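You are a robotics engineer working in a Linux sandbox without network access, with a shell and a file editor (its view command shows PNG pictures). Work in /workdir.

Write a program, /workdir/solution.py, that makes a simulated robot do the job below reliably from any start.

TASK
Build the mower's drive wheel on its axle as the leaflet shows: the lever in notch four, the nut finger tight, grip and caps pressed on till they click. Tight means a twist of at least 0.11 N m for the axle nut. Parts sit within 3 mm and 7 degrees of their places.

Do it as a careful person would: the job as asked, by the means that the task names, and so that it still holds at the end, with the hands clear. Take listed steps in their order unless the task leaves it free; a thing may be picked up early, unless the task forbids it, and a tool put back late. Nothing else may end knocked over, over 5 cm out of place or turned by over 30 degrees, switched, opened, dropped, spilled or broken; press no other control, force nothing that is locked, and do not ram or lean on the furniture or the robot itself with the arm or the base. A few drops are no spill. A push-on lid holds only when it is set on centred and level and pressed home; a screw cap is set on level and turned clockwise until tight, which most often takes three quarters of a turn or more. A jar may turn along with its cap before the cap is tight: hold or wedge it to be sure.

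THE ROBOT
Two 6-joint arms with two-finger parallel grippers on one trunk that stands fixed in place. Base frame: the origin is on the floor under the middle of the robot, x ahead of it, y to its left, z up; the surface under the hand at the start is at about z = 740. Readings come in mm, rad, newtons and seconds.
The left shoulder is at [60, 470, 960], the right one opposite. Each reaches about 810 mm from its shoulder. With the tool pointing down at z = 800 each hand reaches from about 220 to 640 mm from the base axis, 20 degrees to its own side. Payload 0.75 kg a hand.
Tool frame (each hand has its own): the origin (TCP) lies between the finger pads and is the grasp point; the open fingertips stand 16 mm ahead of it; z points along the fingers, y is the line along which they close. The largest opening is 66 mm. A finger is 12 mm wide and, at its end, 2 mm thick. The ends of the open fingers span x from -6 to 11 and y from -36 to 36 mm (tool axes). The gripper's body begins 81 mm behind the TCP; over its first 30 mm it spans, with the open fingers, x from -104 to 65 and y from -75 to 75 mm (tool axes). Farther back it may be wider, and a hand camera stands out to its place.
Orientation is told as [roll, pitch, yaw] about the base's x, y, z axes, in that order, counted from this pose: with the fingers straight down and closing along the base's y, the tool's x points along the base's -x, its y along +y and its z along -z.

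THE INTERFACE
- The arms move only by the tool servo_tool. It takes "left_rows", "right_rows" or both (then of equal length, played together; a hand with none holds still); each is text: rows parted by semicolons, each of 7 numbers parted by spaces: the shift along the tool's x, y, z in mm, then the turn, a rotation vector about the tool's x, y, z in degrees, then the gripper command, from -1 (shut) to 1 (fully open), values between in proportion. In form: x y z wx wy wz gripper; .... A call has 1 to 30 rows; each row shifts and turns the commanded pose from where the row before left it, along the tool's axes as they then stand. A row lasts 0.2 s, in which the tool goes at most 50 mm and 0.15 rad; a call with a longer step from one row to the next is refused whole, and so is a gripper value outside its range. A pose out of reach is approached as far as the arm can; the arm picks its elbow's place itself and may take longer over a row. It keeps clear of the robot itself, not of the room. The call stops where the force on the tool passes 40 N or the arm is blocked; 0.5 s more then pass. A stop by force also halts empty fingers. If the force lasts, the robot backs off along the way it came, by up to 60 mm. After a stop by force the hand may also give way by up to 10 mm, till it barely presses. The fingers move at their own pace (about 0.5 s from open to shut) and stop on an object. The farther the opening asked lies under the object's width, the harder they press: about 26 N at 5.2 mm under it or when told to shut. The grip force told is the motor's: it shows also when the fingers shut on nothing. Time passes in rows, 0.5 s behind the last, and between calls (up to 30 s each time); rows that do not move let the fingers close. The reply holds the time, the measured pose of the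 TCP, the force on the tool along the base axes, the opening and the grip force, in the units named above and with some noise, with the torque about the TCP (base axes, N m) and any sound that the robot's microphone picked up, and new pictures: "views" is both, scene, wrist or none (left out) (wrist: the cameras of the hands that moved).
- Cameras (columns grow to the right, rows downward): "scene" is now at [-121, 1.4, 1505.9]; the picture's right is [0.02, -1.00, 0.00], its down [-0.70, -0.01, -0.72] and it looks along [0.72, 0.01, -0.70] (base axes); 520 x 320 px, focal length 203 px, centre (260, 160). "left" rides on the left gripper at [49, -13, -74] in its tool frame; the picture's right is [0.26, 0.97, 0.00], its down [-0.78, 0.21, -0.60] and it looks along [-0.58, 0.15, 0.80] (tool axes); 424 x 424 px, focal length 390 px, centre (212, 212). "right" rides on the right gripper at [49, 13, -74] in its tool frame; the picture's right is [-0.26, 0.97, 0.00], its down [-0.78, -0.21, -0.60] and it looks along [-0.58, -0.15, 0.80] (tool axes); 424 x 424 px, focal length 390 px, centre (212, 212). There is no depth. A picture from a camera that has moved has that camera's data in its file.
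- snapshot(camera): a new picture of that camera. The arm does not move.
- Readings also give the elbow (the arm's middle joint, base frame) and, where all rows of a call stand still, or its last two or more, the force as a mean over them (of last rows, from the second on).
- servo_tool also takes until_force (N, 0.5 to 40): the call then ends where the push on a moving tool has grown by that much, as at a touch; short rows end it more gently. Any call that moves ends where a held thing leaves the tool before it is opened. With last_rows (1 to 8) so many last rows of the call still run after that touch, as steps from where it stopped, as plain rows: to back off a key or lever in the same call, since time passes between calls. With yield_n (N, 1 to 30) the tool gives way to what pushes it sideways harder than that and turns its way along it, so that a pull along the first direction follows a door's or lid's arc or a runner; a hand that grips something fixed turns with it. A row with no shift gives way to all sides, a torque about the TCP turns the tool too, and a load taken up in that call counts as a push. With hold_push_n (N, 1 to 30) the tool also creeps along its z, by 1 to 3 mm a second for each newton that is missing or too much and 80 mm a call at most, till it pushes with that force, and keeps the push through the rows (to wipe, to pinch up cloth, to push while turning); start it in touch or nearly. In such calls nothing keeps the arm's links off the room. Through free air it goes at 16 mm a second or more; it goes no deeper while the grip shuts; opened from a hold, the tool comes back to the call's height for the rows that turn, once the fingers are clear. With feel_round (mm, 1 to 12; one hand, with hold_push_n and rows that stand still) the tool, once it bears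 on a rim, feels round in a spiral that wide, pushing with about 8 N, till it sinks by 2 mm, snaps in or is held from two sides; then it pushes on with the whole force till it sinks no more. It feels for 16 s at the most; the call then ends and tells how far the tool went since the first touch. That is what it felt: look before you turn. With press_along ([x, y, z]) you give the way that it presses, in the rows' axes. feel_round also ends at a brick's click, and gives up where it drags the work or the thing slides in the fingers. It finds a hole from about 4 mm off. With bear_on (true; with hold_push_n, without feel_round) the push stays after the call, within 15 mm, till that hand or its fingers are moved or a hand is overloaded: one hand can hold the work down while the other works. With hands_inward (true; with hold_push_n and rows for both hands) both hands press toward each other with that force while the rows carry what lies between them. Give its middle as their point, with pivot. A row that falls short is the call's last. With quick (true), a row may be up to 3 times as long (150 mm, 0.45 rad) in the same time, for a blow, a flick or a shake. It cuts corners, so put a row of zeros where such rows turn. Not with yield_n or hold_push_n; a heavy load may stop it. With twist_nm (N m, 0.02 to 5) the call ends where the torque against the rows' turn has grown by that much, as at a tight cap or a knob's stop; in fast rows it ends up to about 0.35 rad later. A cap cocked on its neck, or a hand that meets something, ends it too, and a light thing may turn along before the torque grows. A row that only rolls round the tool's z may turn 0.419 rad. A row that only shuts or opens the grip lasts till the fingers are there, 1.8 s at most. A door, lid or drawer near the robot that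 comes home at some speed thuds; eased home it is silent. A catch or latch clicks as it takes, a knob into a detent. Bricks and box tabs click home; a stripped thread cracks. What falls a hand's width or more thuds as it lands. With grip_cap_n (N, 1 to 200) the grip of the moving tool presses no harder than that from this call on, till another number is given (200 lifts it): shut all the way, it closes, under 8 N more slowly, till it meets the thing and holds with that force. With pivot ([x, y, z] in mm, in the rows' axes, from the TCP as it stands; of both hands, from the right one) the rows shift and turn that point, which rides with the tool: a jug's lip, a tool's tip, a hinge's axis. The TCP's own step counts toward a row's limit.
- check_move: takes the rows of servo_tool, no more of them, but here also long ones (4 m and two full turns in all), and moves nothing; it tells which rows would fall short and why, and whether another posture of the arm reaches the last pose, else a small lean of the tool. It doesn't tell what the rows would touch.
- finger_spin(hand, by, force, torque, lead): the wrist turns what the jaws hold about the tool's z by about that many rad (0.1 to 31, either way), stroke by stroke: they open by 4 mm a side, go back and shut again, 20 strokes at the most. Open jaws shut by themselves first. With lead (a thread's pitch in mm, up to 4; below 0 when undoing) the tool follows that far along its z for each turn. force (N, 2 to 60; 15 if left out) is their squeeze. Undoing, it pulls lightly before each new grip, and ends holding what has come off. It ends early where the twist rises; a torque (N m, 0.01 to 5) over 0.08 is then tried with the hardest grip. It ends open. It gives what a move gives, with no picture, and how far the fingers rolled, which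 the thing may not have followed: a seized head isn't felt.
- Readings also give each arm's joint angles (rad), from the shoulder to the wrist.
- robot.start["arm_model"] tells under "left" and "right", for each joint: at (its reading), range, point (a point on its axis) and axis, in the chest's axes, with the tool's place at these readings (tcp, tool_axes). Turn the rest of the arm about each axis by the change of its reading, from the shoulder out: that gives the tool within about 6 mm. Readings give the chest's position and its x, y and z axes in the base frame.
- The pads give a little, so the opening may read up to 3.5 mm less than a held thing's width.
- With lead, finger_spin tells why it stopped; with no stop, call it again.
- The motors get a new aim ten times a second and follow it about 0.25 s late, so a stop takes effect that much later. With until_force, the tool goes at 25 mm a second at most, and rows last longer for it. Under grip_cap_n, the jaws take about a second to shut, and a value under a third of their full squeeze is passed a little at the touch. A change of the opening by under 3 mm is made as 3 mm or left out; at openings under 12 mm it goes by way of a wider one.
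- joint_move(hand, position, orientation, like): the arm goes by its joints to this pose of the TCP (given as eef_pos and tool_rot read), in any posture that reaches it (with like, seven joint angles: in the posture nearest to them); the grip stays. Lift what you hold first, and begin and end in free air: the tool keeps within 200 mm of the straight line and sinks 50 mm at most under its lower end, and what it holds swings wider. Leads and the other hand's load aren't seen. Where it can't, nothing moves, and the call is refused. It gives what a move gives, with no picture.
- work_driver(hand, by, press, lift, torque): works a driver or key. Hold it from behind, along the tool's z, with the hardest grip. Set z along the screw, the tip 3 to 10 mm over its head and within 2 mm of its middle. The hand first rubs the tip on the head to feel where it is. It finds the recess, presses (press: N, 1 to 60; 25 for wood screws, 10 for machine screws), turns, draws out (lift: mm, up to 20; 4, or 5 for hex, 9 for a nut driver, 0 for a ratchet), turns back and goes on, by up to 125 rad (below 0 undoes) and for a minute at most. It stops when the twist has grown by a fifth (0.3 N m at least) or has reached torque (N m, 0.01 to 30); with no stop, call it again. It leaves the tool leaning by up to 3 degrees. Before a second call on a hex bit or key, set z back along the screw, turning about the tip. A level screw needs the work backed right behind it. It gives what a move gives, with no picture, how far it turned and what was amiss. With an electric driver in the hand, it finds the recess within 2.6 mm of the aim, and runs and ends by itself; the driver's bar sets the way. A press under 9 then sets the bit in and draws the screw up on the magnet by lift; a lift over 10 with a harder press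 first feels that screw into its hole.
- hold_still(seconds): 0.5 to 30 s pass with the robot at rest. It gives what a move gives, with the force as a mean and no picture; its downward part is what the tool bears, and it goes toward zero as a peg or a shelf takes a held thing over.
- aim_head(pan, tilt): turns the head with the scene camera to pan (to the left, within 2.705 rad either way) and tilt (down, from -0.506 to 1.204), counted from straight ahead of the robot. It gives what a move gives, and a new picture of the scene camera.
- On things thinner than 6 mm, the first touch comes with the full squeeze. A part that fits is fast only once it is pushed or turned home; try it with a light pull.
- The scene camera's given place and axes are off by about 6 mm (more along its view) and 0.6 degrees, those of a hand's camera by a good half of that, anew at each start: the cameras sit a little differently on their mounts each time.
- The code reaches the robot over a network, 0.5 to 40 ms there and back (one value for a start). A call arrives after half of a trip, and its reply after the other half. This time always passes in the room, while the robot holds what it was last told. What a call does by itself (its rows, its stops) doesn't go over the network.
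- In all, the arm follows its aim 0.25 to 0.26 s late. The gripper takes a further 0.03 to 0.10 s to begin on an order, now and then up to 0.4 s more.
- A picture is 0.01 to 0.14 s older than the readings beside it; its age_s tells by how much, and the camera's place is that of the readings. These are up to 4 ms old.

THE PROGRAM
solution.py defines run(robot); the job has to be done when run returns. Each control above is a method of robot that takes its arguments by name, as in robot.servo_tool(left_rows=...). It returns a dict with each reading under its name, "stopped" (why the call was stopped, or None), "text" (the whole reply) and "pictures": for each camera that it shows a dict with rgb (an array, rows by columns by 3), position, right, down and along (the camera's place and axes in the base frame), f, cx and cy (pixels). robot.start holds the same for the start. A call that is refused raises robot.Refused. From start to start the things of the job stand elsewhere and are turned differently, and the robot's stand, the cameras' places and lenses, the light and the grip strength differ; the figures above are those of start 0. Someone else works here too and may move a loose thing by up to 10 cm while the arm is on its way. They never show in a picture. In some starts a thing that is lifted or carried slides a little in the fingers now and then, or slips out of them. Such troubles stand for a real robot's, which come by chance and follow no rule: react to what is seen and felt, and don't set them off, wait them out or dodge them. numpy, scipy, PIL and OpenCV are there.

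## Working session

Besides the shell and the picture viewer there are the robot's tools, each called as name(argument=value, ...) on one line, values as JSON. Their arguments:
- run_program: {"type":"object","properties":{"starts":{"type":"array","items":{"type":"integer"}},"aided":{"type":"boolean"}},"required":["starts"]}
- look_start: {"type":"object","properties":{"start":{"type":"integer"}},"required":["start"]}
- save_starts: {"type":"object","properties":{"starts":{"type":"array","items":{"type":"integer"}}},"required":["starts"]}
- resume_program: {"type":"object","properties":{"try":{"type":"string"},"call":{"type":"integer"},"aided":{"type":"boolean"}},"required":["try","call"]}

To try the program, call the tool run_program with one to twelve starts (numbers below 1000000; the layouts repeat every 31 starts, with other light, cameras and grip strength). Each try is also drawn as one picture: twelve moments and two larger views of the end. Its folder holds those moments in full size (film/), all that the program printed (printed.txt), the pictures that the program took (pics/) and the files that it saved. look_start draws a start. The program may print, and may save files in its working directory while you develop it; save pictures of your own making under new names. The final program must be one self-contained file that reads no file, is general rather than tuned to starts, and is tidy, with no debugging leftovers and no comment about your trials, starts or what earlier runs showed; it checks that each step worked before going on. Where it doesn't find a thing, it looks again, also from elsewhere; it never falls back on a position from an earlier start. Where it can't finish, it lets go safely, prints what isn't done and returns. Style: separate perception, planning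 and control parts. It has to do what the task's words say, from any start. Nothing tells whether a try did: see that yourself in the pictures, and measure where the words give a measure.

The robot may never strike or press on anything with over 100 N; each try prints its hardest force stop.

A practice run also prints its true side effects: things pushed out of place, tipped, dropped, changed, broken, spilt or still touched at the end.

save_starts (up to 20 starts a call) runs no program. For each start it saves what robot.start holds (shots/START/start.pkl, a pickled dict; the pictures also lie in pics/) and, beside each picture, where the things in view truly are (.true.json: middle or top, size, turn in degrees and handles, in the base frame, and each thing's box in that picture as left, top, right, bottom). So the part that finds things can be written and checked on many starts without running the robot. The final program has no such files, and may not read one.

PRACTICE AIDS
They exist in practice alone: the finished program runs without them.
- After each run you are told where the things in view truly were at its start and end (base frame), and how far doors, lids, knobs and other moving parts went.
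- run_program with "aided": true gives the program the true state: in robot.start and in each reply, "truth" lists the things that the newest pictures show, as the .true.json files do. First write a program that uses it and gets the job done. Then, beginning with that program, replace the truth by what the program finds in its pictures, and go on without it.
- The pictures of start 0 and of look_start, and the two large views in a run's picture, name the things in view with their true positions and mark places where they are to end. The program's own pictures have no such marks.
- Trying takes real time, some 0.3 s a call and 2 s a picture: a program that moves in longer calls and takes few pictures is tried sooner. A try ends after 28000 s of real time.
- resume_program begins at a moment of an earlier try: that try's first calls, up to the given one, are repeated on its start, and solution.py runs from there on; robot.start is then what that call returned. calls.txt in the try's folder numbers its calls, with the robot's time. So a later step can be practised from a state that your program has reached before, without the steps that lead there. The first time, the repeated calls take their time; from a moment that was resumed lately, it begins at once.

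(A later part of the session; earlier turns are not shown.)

```bash
cd /workdir && cat src/50_arm.py src/60_scout.py
```

```text
# ====================================================================== control: the arms

class Trouble(Exception):
    """A step did not work out; the message says what was seen or felt."""


def read_pose(reading, side):
    roll, pitch, yaw = reading[side + "_tool_rot"]
    return pose(reading[side + "_eef_pos"], turn_z(yaw) @ turn_y(pitch) @ turn_x(roll) @ turn_y(math.pi))


class Arm:
    """One arm. Poses are true ones: the readings corrected by the gauge.

    The joints sag and stop short of their aim, so each aim is led by a margin, which is refined as the arm moves.
    They are also soft, so a force is made by aiming beyond where they stand.
    """

    # Per joint: a fixed share, and a share for each mm by which the hand's weight hangs out from the joint.
    SAG = np.array([[0, -2, 6.5, 0, 0, 0], [0, 0.054, 0, 0.052, 0.063, 0]]) / 1000
    SLACK = np.array([[2.6, 5.9, 7.5, 2.3, 3.4, 3.5], [0, 0.028, 0, 0.03, 0.009, 0]]) / 1000
    STIFFNESS = np.array([140, 245, 340, 72, 180, 50]) * 1000.0

    def __init__(self, rig, side):
        self.rig, self.side = rig, side
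        start = rig.reading
        self.linkage = Linkage(start["arm_model"][side], np.array(start["chest position"]))
        self.aim = read_pose(start, side)
        self.gauge = Gauge(self.linkage, self.aim, start["pictures"][side])
        self.learnt = np.zeros((2, 6))
        self.way = np.zeros(6)
        self.opening, self.stop = OPENING, None

    @property
    def read_joints(self):
        return self.linkage.joints(read_pose(self.rig.reading, self.side))

    @property
    def joints(self):
        return self.read_joints + self.gauge.trim

    @property
    def tool(self):
        return self.linkage.tool(self.joints)

    @property
    def width(self):
        return float(self.rig.reading[self.side + "_gripper_width"])

    @property
    def load(self):
        """How hard the tool presses down."""
        reading = self.rig.reading
        return float((reading.get(self.side + "_mean force") or reading[self.side + "_contact_force"])[2])

    def view(self):
        """What the hand's camera shows now."""
        if self.side not in self.rig.reading.get("pictures", {}):
            self.play([], 1, picture=True)
        return HandView(self.rig.reading["pictures"][self.side], self.gauge, self.read_joints, self.width)

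    def margins(self, q, way):
        """How far the aim has to lead each joint that goes down (-1), up (1) or is to bear no force (0)."""
        overhang = -self.linkage.rates(q, carry(self.linkage.tool(q), (0, 0, -110)))[2]
        slack = self.SLACK[0] + self.SLACK[1] * abs(overhang) + (self.learnt[1] - self.learnt[0]) / 2
        return self.learnt.mean(0) - self.SAG[0] - self.SAG[1] * overhang + way * slack

    def sync(self):
        """Aims the arm at where it stands; needed wherever the rows sent so far don't tell its aim."""
        self.aim = self.linkage.tool(self.read_joints + self.margins(self.joints, 0))
        self.way = np.zeros(6)
        R = self.aim[:3, :3] @ turn_y(math.pi)
        angles = [math.atan2(R[2, 1], R[2, 2]), -math.asin(R[2, 0]), math.atan2(R[1, 0], R[0, 0])]
        before, n = self.tool, _N[0]  #D
        with suppress(self.rig.robot.Refused):
            self.rig.call("joint_move", hand=self.side, position=self.aim[:3, 3].tolist(), orientation=angles,
                          like=list(self.rig.reading[self.side + "_joint angles"]))
        note("    sync", "REFUSED" if n == _N[0] else "", offset(self.tool, before)[:3])  #D

    def send(self, aims, **options):
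        rows = []
        for aim in aims:
            step = inverse(self.aim) @ aim
            numbers = np.r_[step[:3, 3], np.degrees(rotvec(step[:3, :3])), 2 * self.opening / OPENING - 1]
            rows.append(" ".join(f"{n:.4f}" for n in numbers))
            self.aim = aim
        self.stop = self.rig.call("servo_tool", **{self.side + "_rows": ";".join(rows)}, **options)["stopped"]
        if self.stop or "feel_round" in options:
            self.sync()
        return not self.stop

    def play(self, aims, rest=0, picture=False, **options):
        """Sends the aims as rows, then `rest` rows that stand still. True unless the robot stopped the move."""
        steps, last = [], self.aim
        for aim in aims:
            step = offset(aim, last)
            count = max(1, math.ceil(max(norm(step[:3]) / 48, norm(step[3:]) / 0.145)))
            steps += [nudged(last, step * (i + 1) / count) for i in range(count)]
            last = aim
        steps += [last] * rest
        for first in range(0, len(steps), 30):
            views = {"views": "wrist"} if picture and first + 30 >= len(steps) else {}
            if not self.send(steps[first:first + 30], **views, **options):
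                return False
        return True

    def follow(self, goals, free=True, picture=False, **options):
        """Takes the joints through the goals. In free air the margins are refined by where they end."""
        start = reached = self.joints
        aims, margin = [], self.linkage.joints(self.aim) - self.read_joints
        for goal in goals:
            moves = abs(goal - reached) > 0.0009
            self.way = np.where(moves, np.sign(goal - reached), self.way)
            reached = np.where(moves, goal, reached)
            margin = np.where(moves | (self.way == 0), self.margins(reached, self.way), margin)
            aims.append(self.linkage.tool(reached - self.gauge.trim + margin))
        if not self.play(aims, 2 if picture else 1, picture, **options):
            return False
        MOVES.append((self.side, self.linkage.joints(self.aim), self.read_joints, self.way.copy(), reached - start, reached - self.joints, free, _N[0]))  #D
        if free:
            miss = np.clip(reached - self.joints, -0.012, 0.012) * (reached != start)
            self.learnt += miss * np.array([np.where(self.way < 0, 0.35, 0.1), np.where(self.way > 0, 0.35, 0.1)])
            self.learnt = np.clip(self.learnt, -0.02, 0.02)
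        return True

    def slide(self, goal, step=12.0, **options):
        return self.follow(straight_line(self.linkage, self.tool, goal, step), **options)

    def aims_at(self, point, height):
        """Where a point of the tool would come to at that height, if the shoulder joint alone lowered it."""
        place = carry(self.tool, point)
        way = self.linkage.rates(self.joints, place)[:3, 1]
        return place + way * (height - place[2]) / way[2]

    def line_up(self, point, target, tolerance, turn=None, rounds=6):
        """Brings a point of the tool onto the line along which it will dip to the target.

        This is left to the wrist, whose joints move in the finest steps. `turn` tells how far the tool is
        yet to turn about the vertical.
        """
        for _ in range(rounds):
            miss = np.r_[target - self.aims_at(point, target[2]), 0, 0, turn() if turn else 0]
            note("    line up", miss[:2], miss[5] * 57)  #D
            if norm(miss[:2]) < tolerance and abs(miss[5]) < 0.006:
                break
            rates = self.linkage.rates(self.joints, carry(self.tool, point))
            care = weights(0.2, 0.2, 1.5, 0.01, 0.01, 0.002 if turn else 0.01)
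            coarse = max(0.0004, 0.0003 * norm(miss) ** 2)
            change = np.linalg.solve(rates.T @ care @ rates + weights(coarse, coarse, coarse, 0.03, 0.03, 0.03),
                                     rates.T @ care @ miss)
            if self.load > 9 or not self.follow([self.joints + change * 0.5, self.joints + change]):
                break

    def dip(self, point, height, **options):
        """Takes a point of the tool to a height by the shoulder joint alone: its way is then exact, however it jerks."""
        place = carry(self.tool, point)
        angle = (height - place[2]) / self.linkage.rates(self.joints, place)[2, 1]
        shares = eased(abs(height - place[2]), 3.0)
        return self.follow(self.joints + np.outer(shares, (0, angle, 0, 0, 0, 0)), **options)

    def feel(self, width, force=4.0):
        """Sinks straight down till the tool bears, feels round for a way on, and sinks till it bears again."""
        lower = self.linkage.joints(shifted(self.tool, -25 * UP)) - self.gauge.trim
        down = unit(self.linkage.tool(lower)[:3, 3] - self.linkage.tool(self.read_joints)[:3, 3]) @ self.aim[:3, :3]
        self.send([self.aim] * 3, hold_push_n=force, feel_round=width, press_along=down.tolist())

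    def push(self, point, force, rows=5, rest=2):
        """Leans on what a point of the tool touches, with about this force beyond the friction."""
        give = self.linkage.rates(self.joints, carry(self.tool, point))[:3].T @ force / self.STIFFNESS
        goal = self.read_joints + give + self.margins(self.joints, np.clip(give / 0.004, -1, 1))
        self.way = np.zeros(6)
        return self.play(self.linkage.tool(np.linspace(self.linkage.joints(self.aim), goal, rows + 1)[1:]), rest)

    def press(self, point, force, done, along=-UP):
        """Presses down harder and harder, till `done` says so, or till the tool sinks no more under this force."""
        asked, sunk = 0.0, 0.0
        for _ in range(18):
            if done() or (self.load > force - 2.5 or asked > 1.2 * force) and sunk < 0.4:
                break
            asked += np.clip(0.8 * (force - self.load), 0, 6 if sunk < 1.5 else 1)
            before = carry(self.tool, point)[2]
            pressed = self.push(point, asked * along, rows=4, rest=3)
            sunk = before - carry(self.tool, point)[2]
            PUSHES.append((self.side, self.linkage.joints(self.aim) - self.read_joints - self.margins(self.joints, 0), self.read_joints, self.rig.reading, asked, pressed))  #D
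            note("    press", round(asked), carry(self.tool, point), np.array(self.rig.reading[self.side + "_contact_force"]), self.load, self.rig.clicks)  #D
            if not pressed:
                break

    def relax(self):
        """Takes all push off the tool, leaving it where it is."""
        for _ in range(2):
            start = self.joints
            self.push((0, 0, 0), np.zeros(3), rows=3, rest=0)
            if abs(self.joints - start).max() < 0.004:
                break

    def set_opening(self, opening):
        self.opening = float(np.clip(opening, 0, OPENING))
        self.play([], 2)


class Rig:
    """The robot with its newest reading."""

    def __init__(self, robot):
        self.robot, self.reading = robot, robot.start
        self.arms = {side: Arm(self, side) for side in HANDS}
        self.clicks = 0

    def call(self, name, **arguments):
        self.reading = getattr(self.robot, name)(**arguments)
        self.clicks += bool(re.search("heard:.*(snap|click)", self.reading["text"]))
        return self.reading


# ====================================================================== control: looking round

class Scout:
    """Moves the cameras to find the fixture and the parts, and keeps the arms off each other."""

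    def __init__(self, rig):
        self.rig, self.bench, self.busy = rig, None, None
        self.surveyed = False

    def obstacles(self, without=None):
        """Till the table has been searched, any spot of it may hold something as high as the axle."""
        unknown = [] if self.surveyed else [Block(oblong(0, 900, -900, 900), TABLE + AXLE_TOP)]
        return unknown + (self.bench.obstacles(without) if self.bench else [])

    def travel(self, arm, goal, load=np.zeros((0, 3)), picture=False):
        points, room = hand_points(max(arm.opening, arm.width))
        way = route(arm.linkage, arm.joints, goal, np.vstack([points, load]), np.r_[room, np.full(len(load), 3.0)],
                    self.obstacles(), step=30 if len(load) else 40)
        if not arm.follow(way, picture=picture):
            raise Trouble(f"the {arm.side} arm was stopped on its way: {arm.stop}")

    def park(self, arm):
        self.travel(arm, arm.linkage.joints(pose(arm.linkage.shoulder + (200, 0, 10), tool_axes(0))))
        self.busy = None

    def use(self, side):
        """The arm of that side, with the other one out of its way."""
        if self.busy not in (None, side):
            self.park(self.rig.arms[self.busy])
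        self.busy = side
        return self.rig.arms.get(side)

    def look_from(self, side, q):
        arm = self.use(side)
        if arm.opening < OPENING and clearance(arm.tool[None], *hand_points(OPENING), self.obstacles())[0] < 3:
            self.travel(arm, q)
        arm.opening = OPENING
        self.travel(arm, q, picture=True)
        return arm.view()

    def look_at(self, target, slant=0.7, other_than=()):
        """A close view of a point, about `slant` off plumb, from none of the places given."""
        options = []
        for side, arm in self.rig.arms.items():
            q, slants, distances = viewpoints(arm.gauge, target, (150, 185, 220), self.obstacles())
            costs = (3 * abs(slants - slant) + distances / 150 + 0.5 * strain(q) + (side != self.busy)
                     + abs((q - arm.joints) * JOINT_ARMS).max(1) / 400 * (side == self.busy))
            for eye in other_than:
                costs += 3 * (np.linalg.norm((arm.linkage.tool(q) @ arm.gauge.mount)[:, :3, 3] - eye, axis=1) < 110)
            options += [(costs.min(), side, q[np.argmin(costs)])] if len(q) else []
        if not options:
            raise Trouble("no camera can be brought to look at the work")
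        return self.look_from(*min(options, key=lambda option: option[0])[1:])

    def inspect(self, step):
        """Where a part has come to sit, in the fixture's frame; None if it doesn't show on its shaft."""
        bench, eyes, best = self.bench, [], (DOUBTFUL, None)
        seat = bench.seat(step)
        spot = (95, 0, LEVER_THICKNESS) if step.kind is LEVER else (0, 0, step.kind.height)
        for _ in range(3):
            view = self.look_at(carry(bench.fixture.pose @ seat, spot), other_than=eyes)
            eyes.append(view.eye)
            fixture = bench.sight_fixture(view, [(step.kind.shape, bench.fixture.pose @ seat)])
            fit = fit_built(view, step.kind, fixture @ seat, step.depth + 2, bench.bodies())
            note("  built", step.kind.name, round(fit.support, 2), fit.count, offset(fit.pose, fixture @ seat) * (1, 1, 1, 57, 57, 57))  #D
            show(view, [(step.kind.shape, fit.pose), (FIXTURE, fixture)])  #D
            truth(self.rig, step.kind.name)  #D
            keep('built', view, step, fixture @ seat, bench, self.rig)  #D
            if fit.support > best[0]:
                best = fit.support, inverse(fixture) @ fit.pose
            if best[0] > SURE:
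                break
        return best[1]

    def find_fixture(self):
        for arm in self.rig.arms.values():
            arm.sync()
            self.park(arm)
        for pan, tilt in ((0, 0.85), (0.3, 0.7), (-0.3, 0.7), (0, 1.05)):
            found = spot_fixture(View(self.rig.call("aim_head", pan=pan, tilt=tilt)["pictures"]["scene"]))
            if found is not None:
                self.bench = Bench([arm.gauge for arm in self.rig.arms.values()], found)
                return
        raise Trouble("the fixture with the axle is nowhere to be seen")

    def calibrate(self, side):
        """Learns an arm's errors from pictures of the fixture, taken in postures that differ widely."""
        gauge, bench, views = self.rig.arms[side].gauge, self.bench, []
        q, slant, distance = viewpoints(gauge, carry(bench.fixture.pose, (15, 0, 30)), (240, 280, 320), self.obstacles())
        first = q[np.argmin(slant + 0.2 * strain(q) + 0.3 * abs(q[:, 5]) - distance / 100)]
        for count in (8, 5):
            for posture in spread_out(q[slant < max(0.95, slant.min() + 0.3)], first, count):
                view = self.look_from(side, posture)
                fit = fit_fixture(view, bench.fixture.pose, 90 if not views else 45 if len(views) < 4 else 16)
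                note("  fixture", side, round(fit.support, 2), offset(fit.pose, bench.fixture.pose)[:3])  #D
                if fit.support > 0.55:
                    bench.survey.add(view, bench.fixture, fit, 200)
                    bench.survey.solve()
                    views.append(view)
            if len(views) >= 7:
                return views
            first = q[np.argmin(slant + 0.5 * abs(abs(q[:, 5]) - 0.8))]
        raise Trouble(f"the {side} hand's camera does not make out the fixture")

    def hunt(self, views=(), near=None):
        """Searches the table for the parts that are not located; `near` is where to begin."""
        bench = self.bench
        wanted = bench.missing()
        rests = [rest for rest in LAID_OUT if rest.kind in wanted] if near is None else ways_to_lie(wanted)
        taken = bench.obstacles()
        worth = np.ones(len(bench.cells)) if near is None else 1 / (1 + (np.linalg.norm(bench.cells - near, axis=1) / 70) ** 4)
        plan = SearchPlan([arm.gauge for arm in self.rig.arms.values()], bench.cells, worth, self.obstacles())
        finds, views, chosen = [], list(views), []
        for _ in range(45):
            if views:
                view = views.pop()
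                view.place()
                if plan.gain(view) < 0.02 * worth.sum():
                    continue
            else:
                choice = plan.next_view(self.busy, self.rig.arms[self.busy or "left"].joints)
                if choice is None:
                    break
                view = self.look_from(*choice)
            plan.tick_off(view)
            bench.note_table(view)
            finds += search(view, rests)
            chosen = best_finds(finds, wanted, taken)
            note("  hunt", len(chosen), "of", len(wanted), "left", plan.left())  #D
            if len(chosen) == len(wanted) and min(find.score for find in chosen) > (SURE if plan.round == 0 else DOUBTFUL):
                break
        for find in chosen:
            part = bench.admit(find, finds)
            note("  found", part.kind.name, round(find.score, 2), part.middle, round(math.degrees(heading(part.mark.pose))))  #D
        bench.survey.solve(3)
        self.surveyed = True
```

```bash
cd /workdir && cat src/70_job.py
```

```text
# ====================================================================== control: handling the parts

class Lost(Trouble):
    """A part has to be looked for, beginning at `near`."""

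    def __init__(self, message, near):
        super().__init__(message)
        self.near = np.array([near[0], near[1], TABLE])


class Hand:
    """An arm while it handles one part."""

    def __init__(self, scout, side, kind):
        self.scout, self.bench, self.rig, self.kind = scout, scout.bench, scout.rig, kind
        self.arm = scout.use(side)
        self.held = None

    @property
    def part_pose(self):
        return self.arm.tool @ self.held

    def grips(self):
        return -5 < self.arm.width - self.kind.width < 3.5

    def check_grip(self):
        if not self.grips():
            where, self.held = self.part_pose[:3, 3], None
            raise Lost(f"the {self.kind.name} is not in the fingers, which stand at {self.arm.width:.0f} mm", where)

    def must(self, done):
        if not done:
            if self.held is not None:
                self.check_grip()
            raise Trouble(f"the {self.arm.side} arm was stopped: {self.arm.stop}")

    def widest(self, tool):
        """The widest opening that there is room for at a pose."""
        for opening in (OPENING, 56, 46):
            if opening > self.kind.width + 12 and clearance(tool[None], *hand_points(opening), self.bench.obstacles())[0] > 5:
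                return opening
        return min(OPENING, self.kind.width + 12)

    def lower(self, goal, over):
        """Brings the fingertips down to a pose from `over` above it, and lines them up on the way."""
        arm, tip = self.arm, np.array([3.15, 0, 16.3])
        self.must(arm.slide(shifted(goal, over * UP), 8))
        if over > 14:
            self.must(arm.slide(shifted(goal, 7 * UP), 4))
        arm.line_up(tip, carry(goal, tip), 1.0)
        for _ in range(3):
            self.must(arm.dip(tip, carry(goal, tip)[2]))
            note("    lower", offset(arm.tool, goal)[:3], arm.load)  #D
            if abs(carry(arm.tool, tip)[2] - carry(goal, tip)[2]) < 1.0 or arm.load > 6:
                break

    def take(self, T, tool):
        """Shuts the fingers, with the tool at this pose, on a part that lies at T."""
        arm, kind = self.arm, self.kind
        lowest = carry(tool, hand_points(kind.width)[0])[:, 2].min()
        arm.set_opening(kind.width + 2 * FINGER_GAP)
        self.lower(shifted(tool, max(0, TABLE + 0.1 - lowest) * UP), max(8, min(25, kind.height - kind.low + 5)))
        self.shut(T)
        note("  shut", kind.name, arm.width, "off", offset(self.held, inverse(tool) @ T) * (1, 1, 1, 57, 57, 57))  #D

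    def shut(self, T):
        self.arm.set_opening(0)
        self.held = inverse(self.arm.tool) @ T
        self.held[1, 3] -= carry(self.held, (self.kind.at, 0, self.kind.low))[1]

    def pick(self, part, move):
        arm = self.arm
        hover = shifted(part.pose @ move.frame @ move.grasp, 40 * UP)
        arm.opening = self.widest(hover)
        self.scout.travel(arm, arm.linkage.joints(hover), picture=True)
        if not self.bench.confirm(part, arm.view(), 22):
            self.bench.remove(part)
            raise Lost(f"the {self.kind.name} is not where it was", part.middle)
        part.failed_grasps.append((arm.side, hover[:3, :3]))
        self.take(part.pose @ move.frame, part.pose @ move.frame @ move.grasp)
        self.bench.remove(part, taken=self.grips())
        self.check_grip()
        self.must(arm.slide(shifted(arm.tool, 7 * UP), 3, free=False))
        self.must(arm.slide(shifted(arm.tool, 30 * UP), 8, picture=True))
        self.look()

    def look(self):
        """Sees how the part sits in the fingers now."""
        self.check_grip()
        view = self.arm.view()
        fit = fit_held(view, self.kind, view.tool @ self.held, [(FIXTURE, self.bench.fixture.pose)])
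        note("  held", round(fit.support, 2), fit.count, self.arm.width, offset(inverse(view.tool) @ fit.pose, self.held) * (1, 1, 1, 57, 57, 57))  #D
        show(view, [(self.kind.shape, fit.pose), (FIXTURE, self.bench.fixture.pose)])  #D
        keep('held', view, self.kind, view.tool @ self.held, self.bench, self.rig)  #D
        if fit.support > 0.35:
            self.held = inverse(view.tool) @ fit.pose
        return view

    def bring(self, target, lift):
        """Carries the part to `lift` above the target; returns the target as it is turned to suit the arm."""
        for _ in range(3):
            turned = best_turn(self.arm.linkage, self.kind, target, self.held, self.bench.obstacles(), lift)
            if turned is None:
                raise Trouble(f"the {self.kind.name} sits askew in the fingers")
            before = self.held
            try:
                self.scout.travel(self.arm, self.arm.linkage.joints(shifted(turned, lift * UP) @ inverse(self.held)),
                                  held_points(self.kind, self.held), picture=True)
            finally:
                self.check_grip()
            view = self.look()
            change = offset(self.held, before)
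            if norm(change[:3]) < 4 and angle_between(self.held[:3, 2], before[:3, 2]) < 0.07:
                break
        if not self.kind.keyed:
            turned = turned @ pose(R=turn_z(rotvec(turned[:3, :3].T @ self.part_pose[:3, :3])[2]))
        return turned, view

    def release(self):
        self.arm.relax()
        self.arm.set_opening(self.kind.width + 8)
        self.held = None

    def rise(self, by):
        self.must(self.arm.slide(shifted(self.arm.tool, by * UP), 8))

    def rise_over(self, height):
        """Goes straight up till the fingers, and what they hold, are above this height."""
        points = hand_points(self.arm.opening)[0] if self.held is None else held_points(self.kind, self.held)
        self.rise(max(5, TABLE + height - carry(self.arm.tool, points)[:, 2].min()))

    def set_down(self, target, rest):
        """Puts the part on the table, to be taken anew."""
        arm = self.arm
        goal = self.bring(target, 25)[0] @ inverse(self.held)
        self.must(arm.slide(shifted(goal, 5 * UP), 6))
        self.must(arm.slide(shifted(goal, -1.5 * UP), 2.5, free=False))
        place = self.part_pose
        self.release()
        self.rise(40)
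        arm.opening = self.widest(arm.tool)
        arm.play([], 2, picture=True)
        part = Part(rest, place if rest.frame[2, 2] > 0.5 else pose(
            carry(place, (0, 0, self.kind.height / 2)), turn_z(math.atan2(place[1, 2], place[0, 2]))))
        self.bench.parts.append(part)
        if not self.bench.confirm(part, arm.view(), 22):
            self.bench.remove(part)
            raise Lost(f"the {self.kind.name} is not where it was put", part.middle)

    def back_off(self):
        """Frees the hand after something went wrong; what it holds goes back on the table."""
        self.arm.relax()
        if self.held is None or not self.grips():
            self.held = None
            self.arm.set_opening(max(self.arm.width, self.kind.width) + 8)
            self.rise_over(AXLE_TOP + 10)
            return
        self.rise_over(AXLE_TOP + 10)
        self.look()
        kind = LEVER if self.kind is LEVER_BY_POST else self.kind
        for rest in [upright(kind)] + [on_side(kind)] * (kind is GRIP):
            place = spare_place(self.arm.linkage, self.bench, rest, self.held)
            if place is not None:
                self.set_down(place, rest)
                return
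        raise Trouble(f"there is nowhere to put the {self.kind.name}")


class Fitter(Hand):
    """An arm while it builds in the part of one step. Heights count from the table."""

    def __init__(self, scout, side, step):
        super().__init__(scout, side, step.kind)
        self.step, self.seat = step, None

    @property
    def height(self):
        return self.part_pose[2, 3] - TABLE

    @property
    def home(self):
        return self.step.seat[2, 3]

    def tool_for(self, height, turn=0.0):
        """The tool's pose with the part on its shaft's axis at this height."""
        return shifted(self.seat @ pose(R=turn_z(turn)), (height - self.home) * UP) @ inverse(self.held)

    def report(self, tag):  #D
        note("  " + tag, round(self.height, 1), offset(self.part_pose, self.seat) * (1, 1, 1, 57, 57, 57), np.array(self.rig.reading[self.arm.side + "_contact_force"]), self.arm.width, self.rig.reading["clock"])  #D
        peek(self)  #D

    def approach(self):
        """Brings the part over its shaft."""
        bench, step = self.bench, self.step
        seat, view = self.bring(bench.fixture.pose @ bench.seat(step), step.depth + 18)
        fixture = bench.sight_fixture(view, [(self.kind.shape, view.tool @ self.held)])
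        self.seat = pose(carry(fixture, bench.seat(step)[:3, 3]), seat[:3, :3])
        self.must(self.arm.slide(self.tool_for(step.ledges[0] + 9), 4))

    def retake(self, T, tool):
        """Takes a part that is on its shaft but not in its seat, and frees it."""
        arm, step = self.arm, self.step
        arm.opening = self.kind.width + 2 * FINGER_GAP
        self.scout.travel(arm, arm.linkage.joints(shifted(tool, max(25, TABLE + step.ledges[0] + 10 - T[2, 3]) * UP)))
        self.take(T, tool)
        self.look()
        self.seat = self.bench.fixture.pose @ self.bench.seat(step)
        if not self.kind.keyed:
            self.seat = pose(self.seat[:3, 3], turn_z(heading(T)))
        if step.key and self.height < step.key + 3:
            self.must(arm.slide(shifted(arm.tool, (step.key + 3 - self.height) * UP), 3, free=False))
        self.wiggle(self.height + 3, 0.05 if self.kind.keyed else 0.3)
        self.look()

    def pass_ledge(self, ledge):
        """Lowers the part past a ledge: by sight first, then by feel."""
        arm, free = self.arm, ledge == self.step.ledges[0]
        turn = (lambda: wrap(heading(self.seat) - heading(self.part_pose))) if self.kind.keyed else None
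        for attempt in range(6):
            if self.height < ledge - 1.8:
                return
            if attempt:
                self.must(arm.slide(self.tool_for(ledge + 7), 4, free=False, picture=True))
                self.look()
            self.must(arm.slide(self.tool_for(ledge + 3.5), 4, free=free))
            arm.line_up(self.held[:3, 3], (*self.seat[:2, 3], TABLE + ledge), 0.6, turn, rounds=6 if free else 2)
            self.must(arm.dip(self.held[:3, 3], TABLE + ledge - 4, free=False))
            self.report("dipped %d" % ledge)  #D
            if self.height > ledge - 1.8:
                self.must(arm.slide(self.tool_for(ledge - 3), 1.5, free=False))
                self.report("slid")  #D
            if self.height > ledge - 1.8 and attempt:
                arm.feel(2 + 0.5 * attempt)
                self.look()
                self.report("felt")  #D
        if self.height > ledge - 1.8:
            raise Trouble(f"the {self.kind.name} does not go onto its shaft")

    def wiggle(self, height, angle):
        """Turns the part to and fro while it bears lightly on its way to this height."""
        start = self.height
        turns = angle * np.sin(np.linspace(0, 1.5 * TURN, 25)[1:]) * np.linspace(1, 0.6, 24)
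        heights = np.interp(range(24), (0, 3, 23), (start, height, height))
        self.must(self.arm.follow(self.arm.linkage.joints(np.array(list(map(self.tool_for, heights, turns))), LEAST_BEND), free=False))
        self.report("wiggled")  #D

    def thread(self):
        """Takes the part down its shaft, as far as it goes without force."""
        arm, step = self.arm, self.step
        for ledge in step.ledges:
            self.pass_ledge(ledge)
        if step.key:
            if self.height > step.key + 2:
                self.must(arm.slide(self.tool_for(step.key + 1), 4, free=False))
            self.wiggle(max(self.home, min(self.height, step.key) - 2.5), 0.05)
        goal, stalls = self.home + step.short, 0
        while self.height > goal + 1 and stalls < 2:
            before = self.height
            if stalls and not self.kind.keyed:
                self.wiggle(max(goal - 1.5, before - 6), 0.15)
            else:
                self.must(arm.slide(self.tool_for(max(goal - 1.5, before - 8)), 3, free=False))
                self.report("down")  #D
            stalls = stalls + 1 if self.height > before - 2.5 else 0

    def tamp(self, height):
        """Presses the part, which stands at this height, home with the fingertips on its top.

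        The grip sits beyond the plate's edge, so it is pressed toward the axle too, lest the lever tips.
        """
        arm, step, clicks = self.arm, self.step, self.rig.clicks
        inward = unit((self.bench.fixture.pose - self.seat)[:3, 3] * (1, 1, 0)) * (self.kind is GRIP)
        top = np.r_[self.seat[:2, 3], TABLE + height + self.kind.height] + 2 * inward
        self.rise_over(top[2] - TABLE + 4)
        tool, tip = tamping_pose(arm.linkage, arm.tool, top, arm.opening, self.bench.obstacles())
        self.must(arm.slide(shifted(tool, 8 * UP), 10))
        self.must(arm.slide(shifted(tool, 3.5 * UP), 3))
        arm.line_up(tip, top, 0.8)
        arm.set_opening(step.tamp)
        for _ in range(12):
            before = carry(arm.tool, tip)[2]
            self.must(arm.slide(shifted(tool, (before - 6 - top[2]) * UP), 3, free=False))
            note("  tamp", carry(arm.tool, tip) - top, arm.load, arm.width, "lean", round(57 * math.asin(tool[2, 0])))  #D
            if arm.load > 4.5 or carry(arm.tool, tip)[2] > before - 1.5:
                break
        arm.press(tip, 35, lambda: self.rig.clicks > clicks, 0.4 * inward - UP)
        note("  tamped", carry(arm.tool, tip)[2] - self.kind.height - TABLE, self.home)  #D
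        arm.relax()
        if step.tamp:
            arm.set_opening(step.tamp + 8)

    def screw(self):
        """Turns the nut down stroke by stroke, till it holds against the fingers."""
        arm, opening = self.arm, self.kind.width + 11
        arm.line_up(self.held[:3, 3], (*self.seat[:2, 3], TABLE + AXLE_TOP), 0.6)
        self.must(arm.slide(self.tool_for(AXLE_TOP + 3.5), 4))
        arm.line_up(self.held[:3, 3], (*self.seat[:2, 3], TABLE + AXLE_TOP), 0.6)
        self.must(arm.dip(self.held[:3, 3], TABLE + AXLE_TOP - 4, free=False))
        self.report("dipped")  #D
        for _ in range(2):
            self.must(arm.slide(self.tool_for(self.height - 6), 2, free=False))
            self.report("down")  #D
        turns = np.radians(np.arange(-120, 121, 5))
        first, last = widest_sweep(arm.linkage, np.array([self.tool_for(self.home, turn) for turn in turns]), opening,
                                   self.bench.obstacles())
        span = max(1, min(3, (last - first) // 12)) * TURN / 6
        middle = (turns[first] + turns[last]) / 2
        note("  sweep", np.degrees([turns[first], turns[last], span]))  #D
        tight, hold = 0, self.held
        for stroke in range(40):
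            now = rotvec(self.seat[:3, :3].T @ self.part_pose[:3, :3])[2]
            goal, height = middle - span / 2, self.height
            shares = eased(abs(now - goal), 0.12)
            way = [self.tool_for(height - 2.5 - 0.25 * (now - goal) * share, now + (goal - now) * share) for share in shares]
            turned = arm.follow(arm.linkage.joints(np.array(way), LEAST_BEND), free=False, twist_nm=0.25)
            self.report("stroke %.0f %.0f %s" % (now * 57.3, goal * 57.3, self.rig.reading[arm.side + "_wrist_torque"]))  #D
            tight = 0 if turned else tight + 1
            if tight >= 3:
                return
            T = self.part_pose
            now = rotvec(self.seat[:3, :3].T @ T[:3, :3])[2]
            back = round((middle + span / 2 - now) / (TURN / 6)) * TURN / 6
            height = self.height
            arm.relax()
            arm.set_opening(opening)
            self.held = hold
            way = [self.tool_for(height, now + back * share) for share in eased(abs(back), 0.14)]
            self.must(arm.follow(arm.linkage.joints(np.array(way), LEAST_BEND)))
            self.shut(shifted(self.seat @ pose(R=turn_z(now + back)), (height - self.home) * UP))
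            self.look()
            self.report("again")  #D

    def fit_on(self):
        """Takes the held part from over its shaft into its seat, and the hand away."""
        arm, step, clicks = self.arm, self.step, self.rig.clicks
        if self.kind is NUT:
            self.screw()
        else:
            self.thread()
        if self.kind is WHEEL:
            arm.press(self.held[:3, 3], 20, lambda: False)
        height = self.height
        self.release()
        if step.tamp is not None and not (step.clicks and self.rig.clicks > clicks):
            self.tamp(height)
        self.rise_over(max(step.ledges[0], self.home + self.kind.height) + 12)


# ====================================================================== the job

class Job:
    """Takes the leaflet's steps in their order, and checks each before it goes on."""

    def __init__(self, robot):
        self.rig = Rig(robot)
        self.scout, self.hand = Scout(self.rig), None
        self.linkages = [arm.linkage for arm in self.rig.arms.values()]

    @property
    def bench(self):
        return self.scout.bench

    def plan(self, step, parts, keep_off=()):
        plans = [(part, next_move(self.linkages, self.bench, part, step, keep_off)) for part in parts]
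        plans = [(part, move) for part, move in plans if move]
        if not plans:
            raise Trouble(f"no way to take the {step.kind.name}")
        part, move = min(plans, key=lambda plan: plan[1].cost)
        note(step.kind.name, move.side, "cost", round(move.cost, 1), "lean", np.degrees(math.asin(move.grasp[2, 0])).round(), "via", None if move.rest is None else move.target[:3, 3])  #D
        return part, move

    def shift(self, part, move):
        self.hand = Hand(self.scout, move.side, move.hold)
        self.hand.pick(part, move)
        self.hand.set_down(move.target, move.rest)

    def clear_way(self, step):
        """Moves aside the parts that this step would cover or hem in."""
        bench = self.bench
        coming = [bulk.placed(bench.fixture.pose @ bench.seat(step)) for bulk in step.kind.bulk]
        for part in list(bench.parts):
            if part.kind is not step.kind and in_the_way(self.linkages, bench, part, coming):
                later = next(later for later in STEPS if later.kind is part.kind and later not in bench.built)
                self.shift(*self.plan(later, [part], coming))

    def fetch(self, step):
        """Brings a step's part over its shaft, by way of other places on the table if need be."""
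        self.clear_way(step)
        for _ in range(4):
            part, move = self.plan(step, [part for part in self.bench.parts if part.kind is step.kind])
            if move.rest is None:
                self.hand = Fitter(self.scout, move.side, step)
                self.hand.pick(part, move)
                self.hand.approach()
                return
            self.shift(part, move)
        raise Trouble(f"the {step.kind.name} does not come within reach of its seat")

    def retake(self, step, found, tried):
        T = self.bench.fixture.pose @ found
        level = pose(T[:3, 3], turn_z(heading(T)))
        choice = second_grasp(self.linkages, self.bench, step.kind, level, tried)
        if choice is None:
            raise Trouble(f"no way to take the {step.kind.name} on its shaft")
        self.hand = Fitter(self.scout, choice[0], step)
        self.hand.retake(level, choice[1])

    def recover(self, step, trouble):
        """Frees the hand and finds the step's part again; returns its pose if it is on its shaft."""
        near = trouble.near if isinstance(trouble, Lost) else None
        try:
            if self.hand:
                self.hand.back_off()
        except Lost as lost:
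            near = lost.near
            self.hand.back_off()
        seat = carry(self.bench.fixture.pose, self.bench.seat(step)[:3, 3])
        if step.kind in self.bench.missing() and (near is None or norm((near - seat)[:2]) < 40):
            found = self.scout.inspect(step)
            if found is not None:
                return found
        if self.bench.missing():
            self.scout.hunt(near=seat if near is None else near)
        return None

    def build(self, step):
        found, tried, clicks = None, [], self.rig.clicks
        for _ in range(8):
            try:
                self.hand = None
                if found is None:
                    self.fetch(step)
                else:
                    self.retake(step, found, tried)
                tried.append(self.hand.arm.tool[:3, 1])
                self.hand.fit_on()
                found, self.hand = self.scout.inspect(step), None
                if found is None:
                    raise Trouble(f"the {step.kind.name} does not show on its shaft")
                fault = misfit(step, self.bench.seat(step), found, self.rig.clicks > clicks)
                if not fault:
                    self.bench.built[step] = pose(self.bench.seat(step)[:3, 3], turn_z(heading(found)))
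                    return
                print(f"the {step.kind.name} {fault}")
            except Trouble as trouble:
                print(trouble)
                found = self.recover(step, trouble)
        raise Trouble(f"the {step.kind.name} could not be seated")

    def survey(self):
        self.scout.find_fixture()
        self.scout.hunt(self.scout.calibrate("left") + self.scout.calibrate("right"))


def misfit(step, seat, found, clicked):
    """What is wrong with how a part sits; None if nothing is."""
    if found[2, 3] - seat[2, 3] > 2.5:
        return f"stands {found[2, 3] - seat[2, 3]:.0f} mm above its seat"
    if angle_between(found[:3, 2], UP) > 0.09:
        return "sits cocked"
    if step.kind.keyed and abs(wrap(heading(found) - heading(seat))) > 0.08:
        return "is turned from its place"
    if step.clicks and not clicked:
        return "has not clicked"
    return None


def run(robot):
    job = resumed(robot)
    if not job:
        job = Job(robot)
        job.survey()
    for step in STEPS[:LAST]:
        if step not in job.bench.built:
            job.hand = None
            checkpoint(job, step.kind.name)
            job.build(step)
    job.hand = None
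    checkpoint(job)
    job.scout.use(None)
```

```bash
cd /workdir && cat dev/devtail.py && cat mk.sh nt nut dev/chk.py dev/t4.py dev/neg.py dev/neg2.py dev/map.py && ls && cp -r src src_022
```

```text
import pickle as _pk, traceback as _tb, os as _os
np.set_printoptions(precision=1,suppress=True,linewidth=200)
LOG=[];MOVES=[];PUSHES=[];PEEK=False;LAST=99;_N=[0,0];_OUT=open('notes.txt','w')
def note(*a): print('%4d'%_N[0],*a,file=_OUT,flush=True)
def show(view,things):
    im=cv2.resize((255*(view.rgb[...,::-1]/255.)**.75).astype('u1'),None,fx=1.5,fy=1.5,interpolation=cv2.INTER_CUBIC)
    for (sh,T),col in zip(things,[(255,255,0),(255,0,255),(0,255,0)]):
        for u,v in view.project(carry(T,visible_edges(view,sh,T,[t for t in things if t[0] is not sh],pitch=5)[0]))*1.5: im[int(v-.5):int(v+1.5),int(u-.5):int(u+1.5)]=col
    im=im[::-1,::-1].copy();cv2.putText(im,str(_N[0]),(5,25),0,.9,(0,255,255),2);_os.makedirs('show',exist_ok=True);_N[1]+=1;cv2.imwrite('show/%04d_%03d.jpg'%tuple(_N),im)
class Spy:
    def __init__(s,robot): s._r=robot;s.start=robot.start;s.Refused=robot.Refused;LOG.append(('start',{},robot.start))
    def __getattr__(s,name):
        f=getattr(s._r,name)
        def g(**kw):
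            r=f(**kw);_N[0]+=1;LOG.append((name,kw,{k:v for k,v in r.items() if k!='pictures'}))
            if r['stopped']: note('STOP',r['stopped'].split('):')[-1].split(';')[0][:90])
            for l in r['text'].split('\n'):
                if 'sound' in l or 'click' in l or 'heard' in l: note('SOUND',l)
            return r
        return g
def savelog(): _pk.dump(LOG,open('log.pkl','wb'));_pk.dump(MOVES,open('moves.pkl','wb'));_pk.dump([p[:3]+({k:v for k,v in p[3].items() if k!='pictures'},)+p[4:] for p in PUSHES],open('pushes.pkl','wb'))
_run=run
_print=print
def print(*a,**k):
    _print(*a,**k)
    if 'file' not in k: note('PRINT',*a)
def run(robot):
    try: _run(Spy(robot))
    except Exception as e: note(_tb.format_exc()[-900:]);_print(repr(e)[:200])
    savelog()

RESUME=None
def _named():
    d={k:v for k,v in globals().items() if isinstance(v,Kind)}
    for k,v in list(d.items()): d['up'+k]=upright(v);d['side'+k]=on_side(v)
    d.update({'step%d'%i:s for i,s in enumerate(STEPS)});d.update({'laid%d'%i:s for i,s in enumerate(LAID_OUT)})
    d.update({'cls'+k:v for k,v in globals().items() if isinstance(v,type) and v.__module__==Kind.__module__})
    return d
import types as _ty
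def _rebuild(name): 
    c=globals()[name];return c.__new__(c)
def _enc(o,memo,ids):
    if id(o) in ids: return ('@',ids[id(o)])
    if isinstance(o,Spy): return ('@','robot')
    if id(o) in memo: return ('#',id(o))
    if type(o).__module__==Kind.__module__ and hasattr(o,'__dict__'):
        memo[id(o)]=None;memo[id(o)]=(type(o).__name__,{k:_enc(v,memo,ids) for k,v in o.__dict__.items() if k not in('edge_maps','openness')});return ('#',id(o))
    if isinstance(o,dict): return ('d',[(_enc(k,memo,ids),_enc(v,memo,ids)) for k,v in o.items()])
    if isinstance(o,(list,tuple,set)): return (type(o).__name__,[_enc(v,memo,ids) for v in o])
    return ('v',o)
def checkpoint(scout,tag=''):
    memo={};root=_enc(scout,memo,{id(v):k for k,v in _named().items()})
    _pk.dump((root,memo),open('state_%d.pkl'%_N[0],'wb'));note('CHECKPOINT',tag)
def restore(path,robot):
    root,memo=_pk.load(open(path,'rb'));names=_named();names['robot']=robot
    objs={i:_rebuild(c) for i,(c,_) in memo.items()}
    def dec(e):
        t,v=e
        if t=='@': return names[v]
        if t=='#': return objs[v]
        if t=='d': return {dec(a):dec(b) for a,b in v}
        if t=='v': return v
        return {'list':list,'tuple':tuple,'set':set}[t](dec(x) for x in v)
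    for i,(c,d) in memo.items(): objs[i].__dict__.update({k:dec(v) for k,v in d.items()})
    return dec(root)
def resumed(robot):
    import glob
    if robot.start['clock']<1: return None
    key='%.1f %s %s'%(robot.start['clock'],np.round(robot.start['left_eef_pos']),np.round(robot.start['right_eef_pos']))
    for f in sorted(glob.glob('/workdir/runs/*/state_*.pkl'),reverse=True)[:400]:
        if RESUME and not any(r in f for r in RESUME): continue
        s=restore(f,robot);r=s.rig.reading
        if abs(r['clock']-robot.start['clock'])<3 and all(norm(np.array(robot.start[side+'_eef_pos'])-r[side+'_eef_pos'])<1.5 for side in HANDS):
            _N[0]=int(f.split('_')[-1][:-4]);note('resume',f,robot.start['clock']-r['clock'],[np.array(robot.start[side+'_eef_pos'])-r[side+'_eef_pos'] for side in HANDS])
            s.rig.reading=robot.start;return s
    raise RuntimeError('no state '+key)
def truth(rig,*names):
    for t in rig.reading.get('truth',[]):
        if any(n in str(t.get('name')) for n in names): note('   TRUTH',t['centre'],'yaw',t['yaw'],'tilt',t['tilt'],'z',t['foot_top_z'][0]-740)
def keep(tag,view,what,expected,bench,rig):
    kind=getattr(what,'kind',what);_os.makedirs('keep',exist_ok=True)
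    ts=[t for t in rig.reading.get('truth',[]) if t['name']==kind.name]
    t=min(ts,key=lambda t:norm(np.array(t['centre'])-expected[:3,3])) if ts else None
    _pk.dump(dict(tag=tag,kind=kind.name,step=STEPS.index(what) if what in STEPS else None,pic=dict(rgb=view.rgb,f=view.focal,cx=view.centre[0],cy=view.centre[1]),camera=view.camera,tool=view.tool,opening=view.opening,expected=expected,
      fixture=bench.fixture.pose,built={STEPS.index(s):T for s,T in bench.built.items()},truth=t),open('keep/%04d_%s.pkl'%(_N[0],tag),'wb'))
def peek(hand):
    if not PEEK: return
    old=hand.rig.reading;r=hand.rig.call('snapshot',camera=hand.arm.side);hand.rig.reading={**old,'pictures':r['pictures'],'truth':r.get('truth',[])}
    T=hand.part_pose;ts=[t for t in r.get('truth',[]) if t['name']==hand.kind.name]
    if ts:
        t=min(ts,key=lambda t:norm(np.array(t['centre'])-T[:3,3]));note('      true',t['foot_top_z'][0]-740,'tilt',t['tilt'],'yaw',t['yaw'])
    v=hand.arm.view();show(v,[(hand.kind.shape,T)]);keep('peek',v,hand.kind,T,hand.bench,hand.rig);hand.rig.reading=old
#!/bin/bash
cd /workdir; cat src/*.py > solution.py; for f in "$@"; do cat dev/$f.py >> solution.py; done; python3 -m py_compile solution.py
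#!/bin/bash
grep -v "line up\|  hunt\|fixture [lr]\|  found\|confirm\|  fixture\|^  File\|^    \^\|~~" /workdir/runs/$1/notes.txt | sed 's/  */ /g; s/\([0-9]\.[0-9]\)[0-9][0-9][0-9]*/\1/g' | cut -c1-150
#!/bin/bash
# compact nut trace
awk '/CHECKPOINT axle nut/{p=1} /CHECKPOINT hub/{p=0} p' /workdir/runs/$1/notes.txt | grep -v "line up\|fixture\|confirm\|lower\|sync\|hunt" | sed 's/  */ /g; s/\([0-9]\.[0-9]\)[0-9][0-9][0-9]*/\1/g; s/; the commanded.*//' | awk '/ true /{printf "  => %s %s %s",$3,$5,$7;next} {printf "\n%s",$0}' | cut -c1-170
import sys;sys.path.insert(0,'/workdir/dev')
from lib import *
load();os.chdir('/tmp');exec(open('/workdir/dev/devtail.py').read())
def state(run,n=None):
    fs=sorted(glob.glob('/workdir/runs/%s/state_*.pkl'%run),key=lambda f:int(f.split('_')[-1][:-4]))
    s=restore(fs[0] if n is None else '/workdir/runs/%s/state_%d.pkl'%(run,n),None)
    return getattr(s,'scout',s)
exec(open('/workdir/dev/chk.py').read())
for d in sorted(glob.glob('/workdir/runs/%s_start*'%sys.argv[1])):
    run=d.split('/')[-1];sc=state(run);b=sc.bench;lk=[a.linkage for a in sc.rig.arms.values()];out=[];t0=time.time()
    for p in b.parts: p.failed_grasps=[]
    for i,step in enumerate(STEPS):
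        coming=[k.placed(b.fixture.pose@b.seat(step)) for k in step.kind.bulk]
        for p in list(b.parts):
            if p.kind is not step.kind and in_the_way(lk,b,p,coming):
                m=next_move(lk,b,p,next(l for l in STEPS if l.kind is p.kind and l not in b.built),coming);out.append('[%s %s]'%(p.kind.name,m and round(m.cost)))
                if m: b.remove(p,True);b.parts.append(Part(m.rest,m.target@inverse(m.rest.frame)))
        parts=[p for p in b.parts if p.kind is step.kind];txt=''
        for k in range(4):
            plans=[(p,next_move(lk,b,p,step)) for p in parts];plans=[x for x in plans if x[1]]
            if not plans: txt+='NONE';p=parts[0];break
            p,m=min(plans,key=lambda x:x[1].cost)
            txt+='%s%d'%(m.side[0],abs(np.degrees(math.asin(m.grasp[2,0]))))+('' if k else '(%.0f)'%m.cost if m.cost>2 else '')
            if m.rest is None: break
            b.remove(p,True);T=m.target@inverse(m.rest.frame);p=Part(m.rest,T);b.parts.append(p);parts=[p];txt+='>'
        b.remove(p,True);b.built[step]=b.seat(step);out.append(txt)
    print(run[4:],' '.join(out),'%.0fs'%(time.time()-t0),flush=True)
exec(open('/workdir/dev/chk.py').read())
from multiprocessing import Pool
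def kept(f):
    d=pickle.load(open(f,'rb'));v=HandView.__new__(HandView);View.__init__(v,d['pic'],d['camera'],[(finger_shape(d['opening']),d['tool'])]);v.tool=d['tool'];v.opening=d['opening']
    return d,v
def tint_of(view,kind,T,bodies):
    pixels = np.clip(view.project(carry(T, kind.shape.edges(T, view.eye, 3.0)[0])), 0, view.size)
    pixels = np.transpose(grid(*np.linspace(pixels.min(0), pixels.max(0), 24).T));rays=view.rays(pixels)
    depth=kind.shape.hit(T,view.eye,rays);ok=np.isfinite(depth)&(sample(view.openness,pixels)>2)
    for sh,B in bodies: ok&=sh.hit(B,view.eye,rays)>depth-1
    if ok.sum()<10: return np.array([9,9.])
    return chroma(sample(view.rgb,pixels[ok]).mean(0))-table_tint(view)
def one(f):
    d,v=kept(f);i=d['step'];F=d['expected']@inverse(STEPS[i].seat) if STEPS[i].kind is not GRIP else d['fixture']
    if d['truth'] is None or norm(np.array(d['truth']['centre'][:2])-d['expected'][:2,3])>(70 if i==0 else 8): return []
    bodies=[(FIXTURE,F)]+[(STEPS[j].kind.shape,F@T) for j,T in d['built'].items()]
    fit=fit_built(v,STEPS[i].kind,d['expected'],STEPS[i].depth+2,bodies);out=[(i,1,fit.support,fit.count,*tint_of(v,STEPS[i].kind,fit.pose,bodies),f)]
    if fit.pose[2,3]-d['expected'][2,3]<2.5:
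        bodies.append((STEPS[i].kind.shape,fit.pose))
        for j in (i+1,i+2):
            if j<len(STEPS) and (j==i+1 or STEPS[j].seat[0,3]!=STEPS[i+1].seat[0,3]):
                s=STEPS[j];fit=fit_built(v,s.kind,F@s.seat,s.depth+2,bodies)
                if fit.count>30: out.append((j,0,fit.support,fit.count,*tint_of(v,s.kind,fit.pose,bodies),f))
    return out
if __name__=='__main__':
    R=sum(Pool(8).map(one,sorted(glob.glob('/workdir/runs/%s_start*/keep/*_built.pkl'%sys.argv[1]))),[])
    for i,s in enumerate(STEPS):
        for pos in (1,0):
            A=np.array([r[2:6] for r in R if r[0]==i and r[1]==pos])
            if len(A): print('%-14s'%s.kind.name,pos,len(A),'sup',np.percentile(A[:,0],[0,25,50,100]),'red',np.percentile(A[:,2],[0,100]),'blue',np.percentile(A[:,3],[0,100]),s.kind.tint if pos else '')
exec(open('/workdir/dev/neg.py').read().split("if __name__")[0])
def tint_of(view,kind,T,bodies):
    pixels = np.clip(view.project(carry(T, kind.shape.edges(T, view.eye, 3.0)[0])), 0, view.size)
    pixels = np.transpose(grid(*np.linspace(pixels.min(0), pixels.max(0), 24).T));rays=view.rays(pixels)
    depth=kind.shape.hit(T,view.eye,rays);ok=np.isfinite(depth)&(sample(view.openness,pixels)>2)
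    for sh,B in bodies: ok&=sh.hit(B,view.eye,rays)>depth-1
    c=sample(view.rgb,pixels[ok])
    return (chroma(c.mean(0))-table_tint(view))[0], np.mean(chroma(c)[:,0]-table_tint(view)[0]>0.7)
fs=[f for f in sorted(glob.glob('/workdir/runs/022_start*/keep/*_built.pkl')) if pickle.load(open(f,'rb'))['step'] in (9,10,11)]
np.set_printoptions(precision=2)
R=sum(Pool(2).map(one,fs),[])
for i in (9,10,11):
    for pos in (1,0):
        print(i,pos,' | '.join('%s:%s %.2f %.2f %.2f'%(r[6].split('start')[1].split('/')[0],r[6][-14:-10],r[2],r[4],r[5]) for r in R if r[0]==i and r[1]==pos))
exec(open('/workdir/dev/chk.py').read())
def draw_map(sc,extra=()):
    b=sc.bench;im=np.full((620,1100,3),255,'u1')
    f=lambda p:(int(550-p[1]*.9),int(620-(p[0]-130)*.9))
    for c,t in zip(b.cells,b.is_table): cv2.circle(im,f(c),3,(170,220,170) if t else (200,200,255),-1)
    for o in b.obstacles():
        if isinstance(o,Round): cv2.circle(im,f(o.at),int(o.radius*.9),(0,0,0),1)
        else: cv2.polylines(im,[np.array([f(p) for p in o.corners])],True,(0,0,0),1)
    for p in b.parts: cv2.putText(im,p.kind.name,f(p.middle),0,.45,(200,0,0),1)
    for y in (470,-470):
        for r in (600,660): cv2.circle(im,f((60,y)),int(r*.9),(0,150,255),1)
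    for e in extra: cv2.circle(im,f(e),4,(0,0,255),-1)
    return im
if __name__=='__main__':
    ims=[]
    for a in sys.argv[1:]:
        run,n=a.split(':');sc=state(run,int(n));b=sc.bench
        w=next(p for p in b.parts if p.kind is WHEEL)
        ims.append(draw_map(sc,[T[:3,3] for T in free_places(b,upright(WHEEL),b.obstacles(w),24)]))
    tile(ims,1,scale=.9)
__pycache__
dev
grid.py
mk.sh
nt
nut
pics
runs
sheet.py
shots
solution.py
src
start0
up.py
v
```

```bash
cd /workdir; ls tries 2>/dev/null | tail -15
```

```text
(no output)
```

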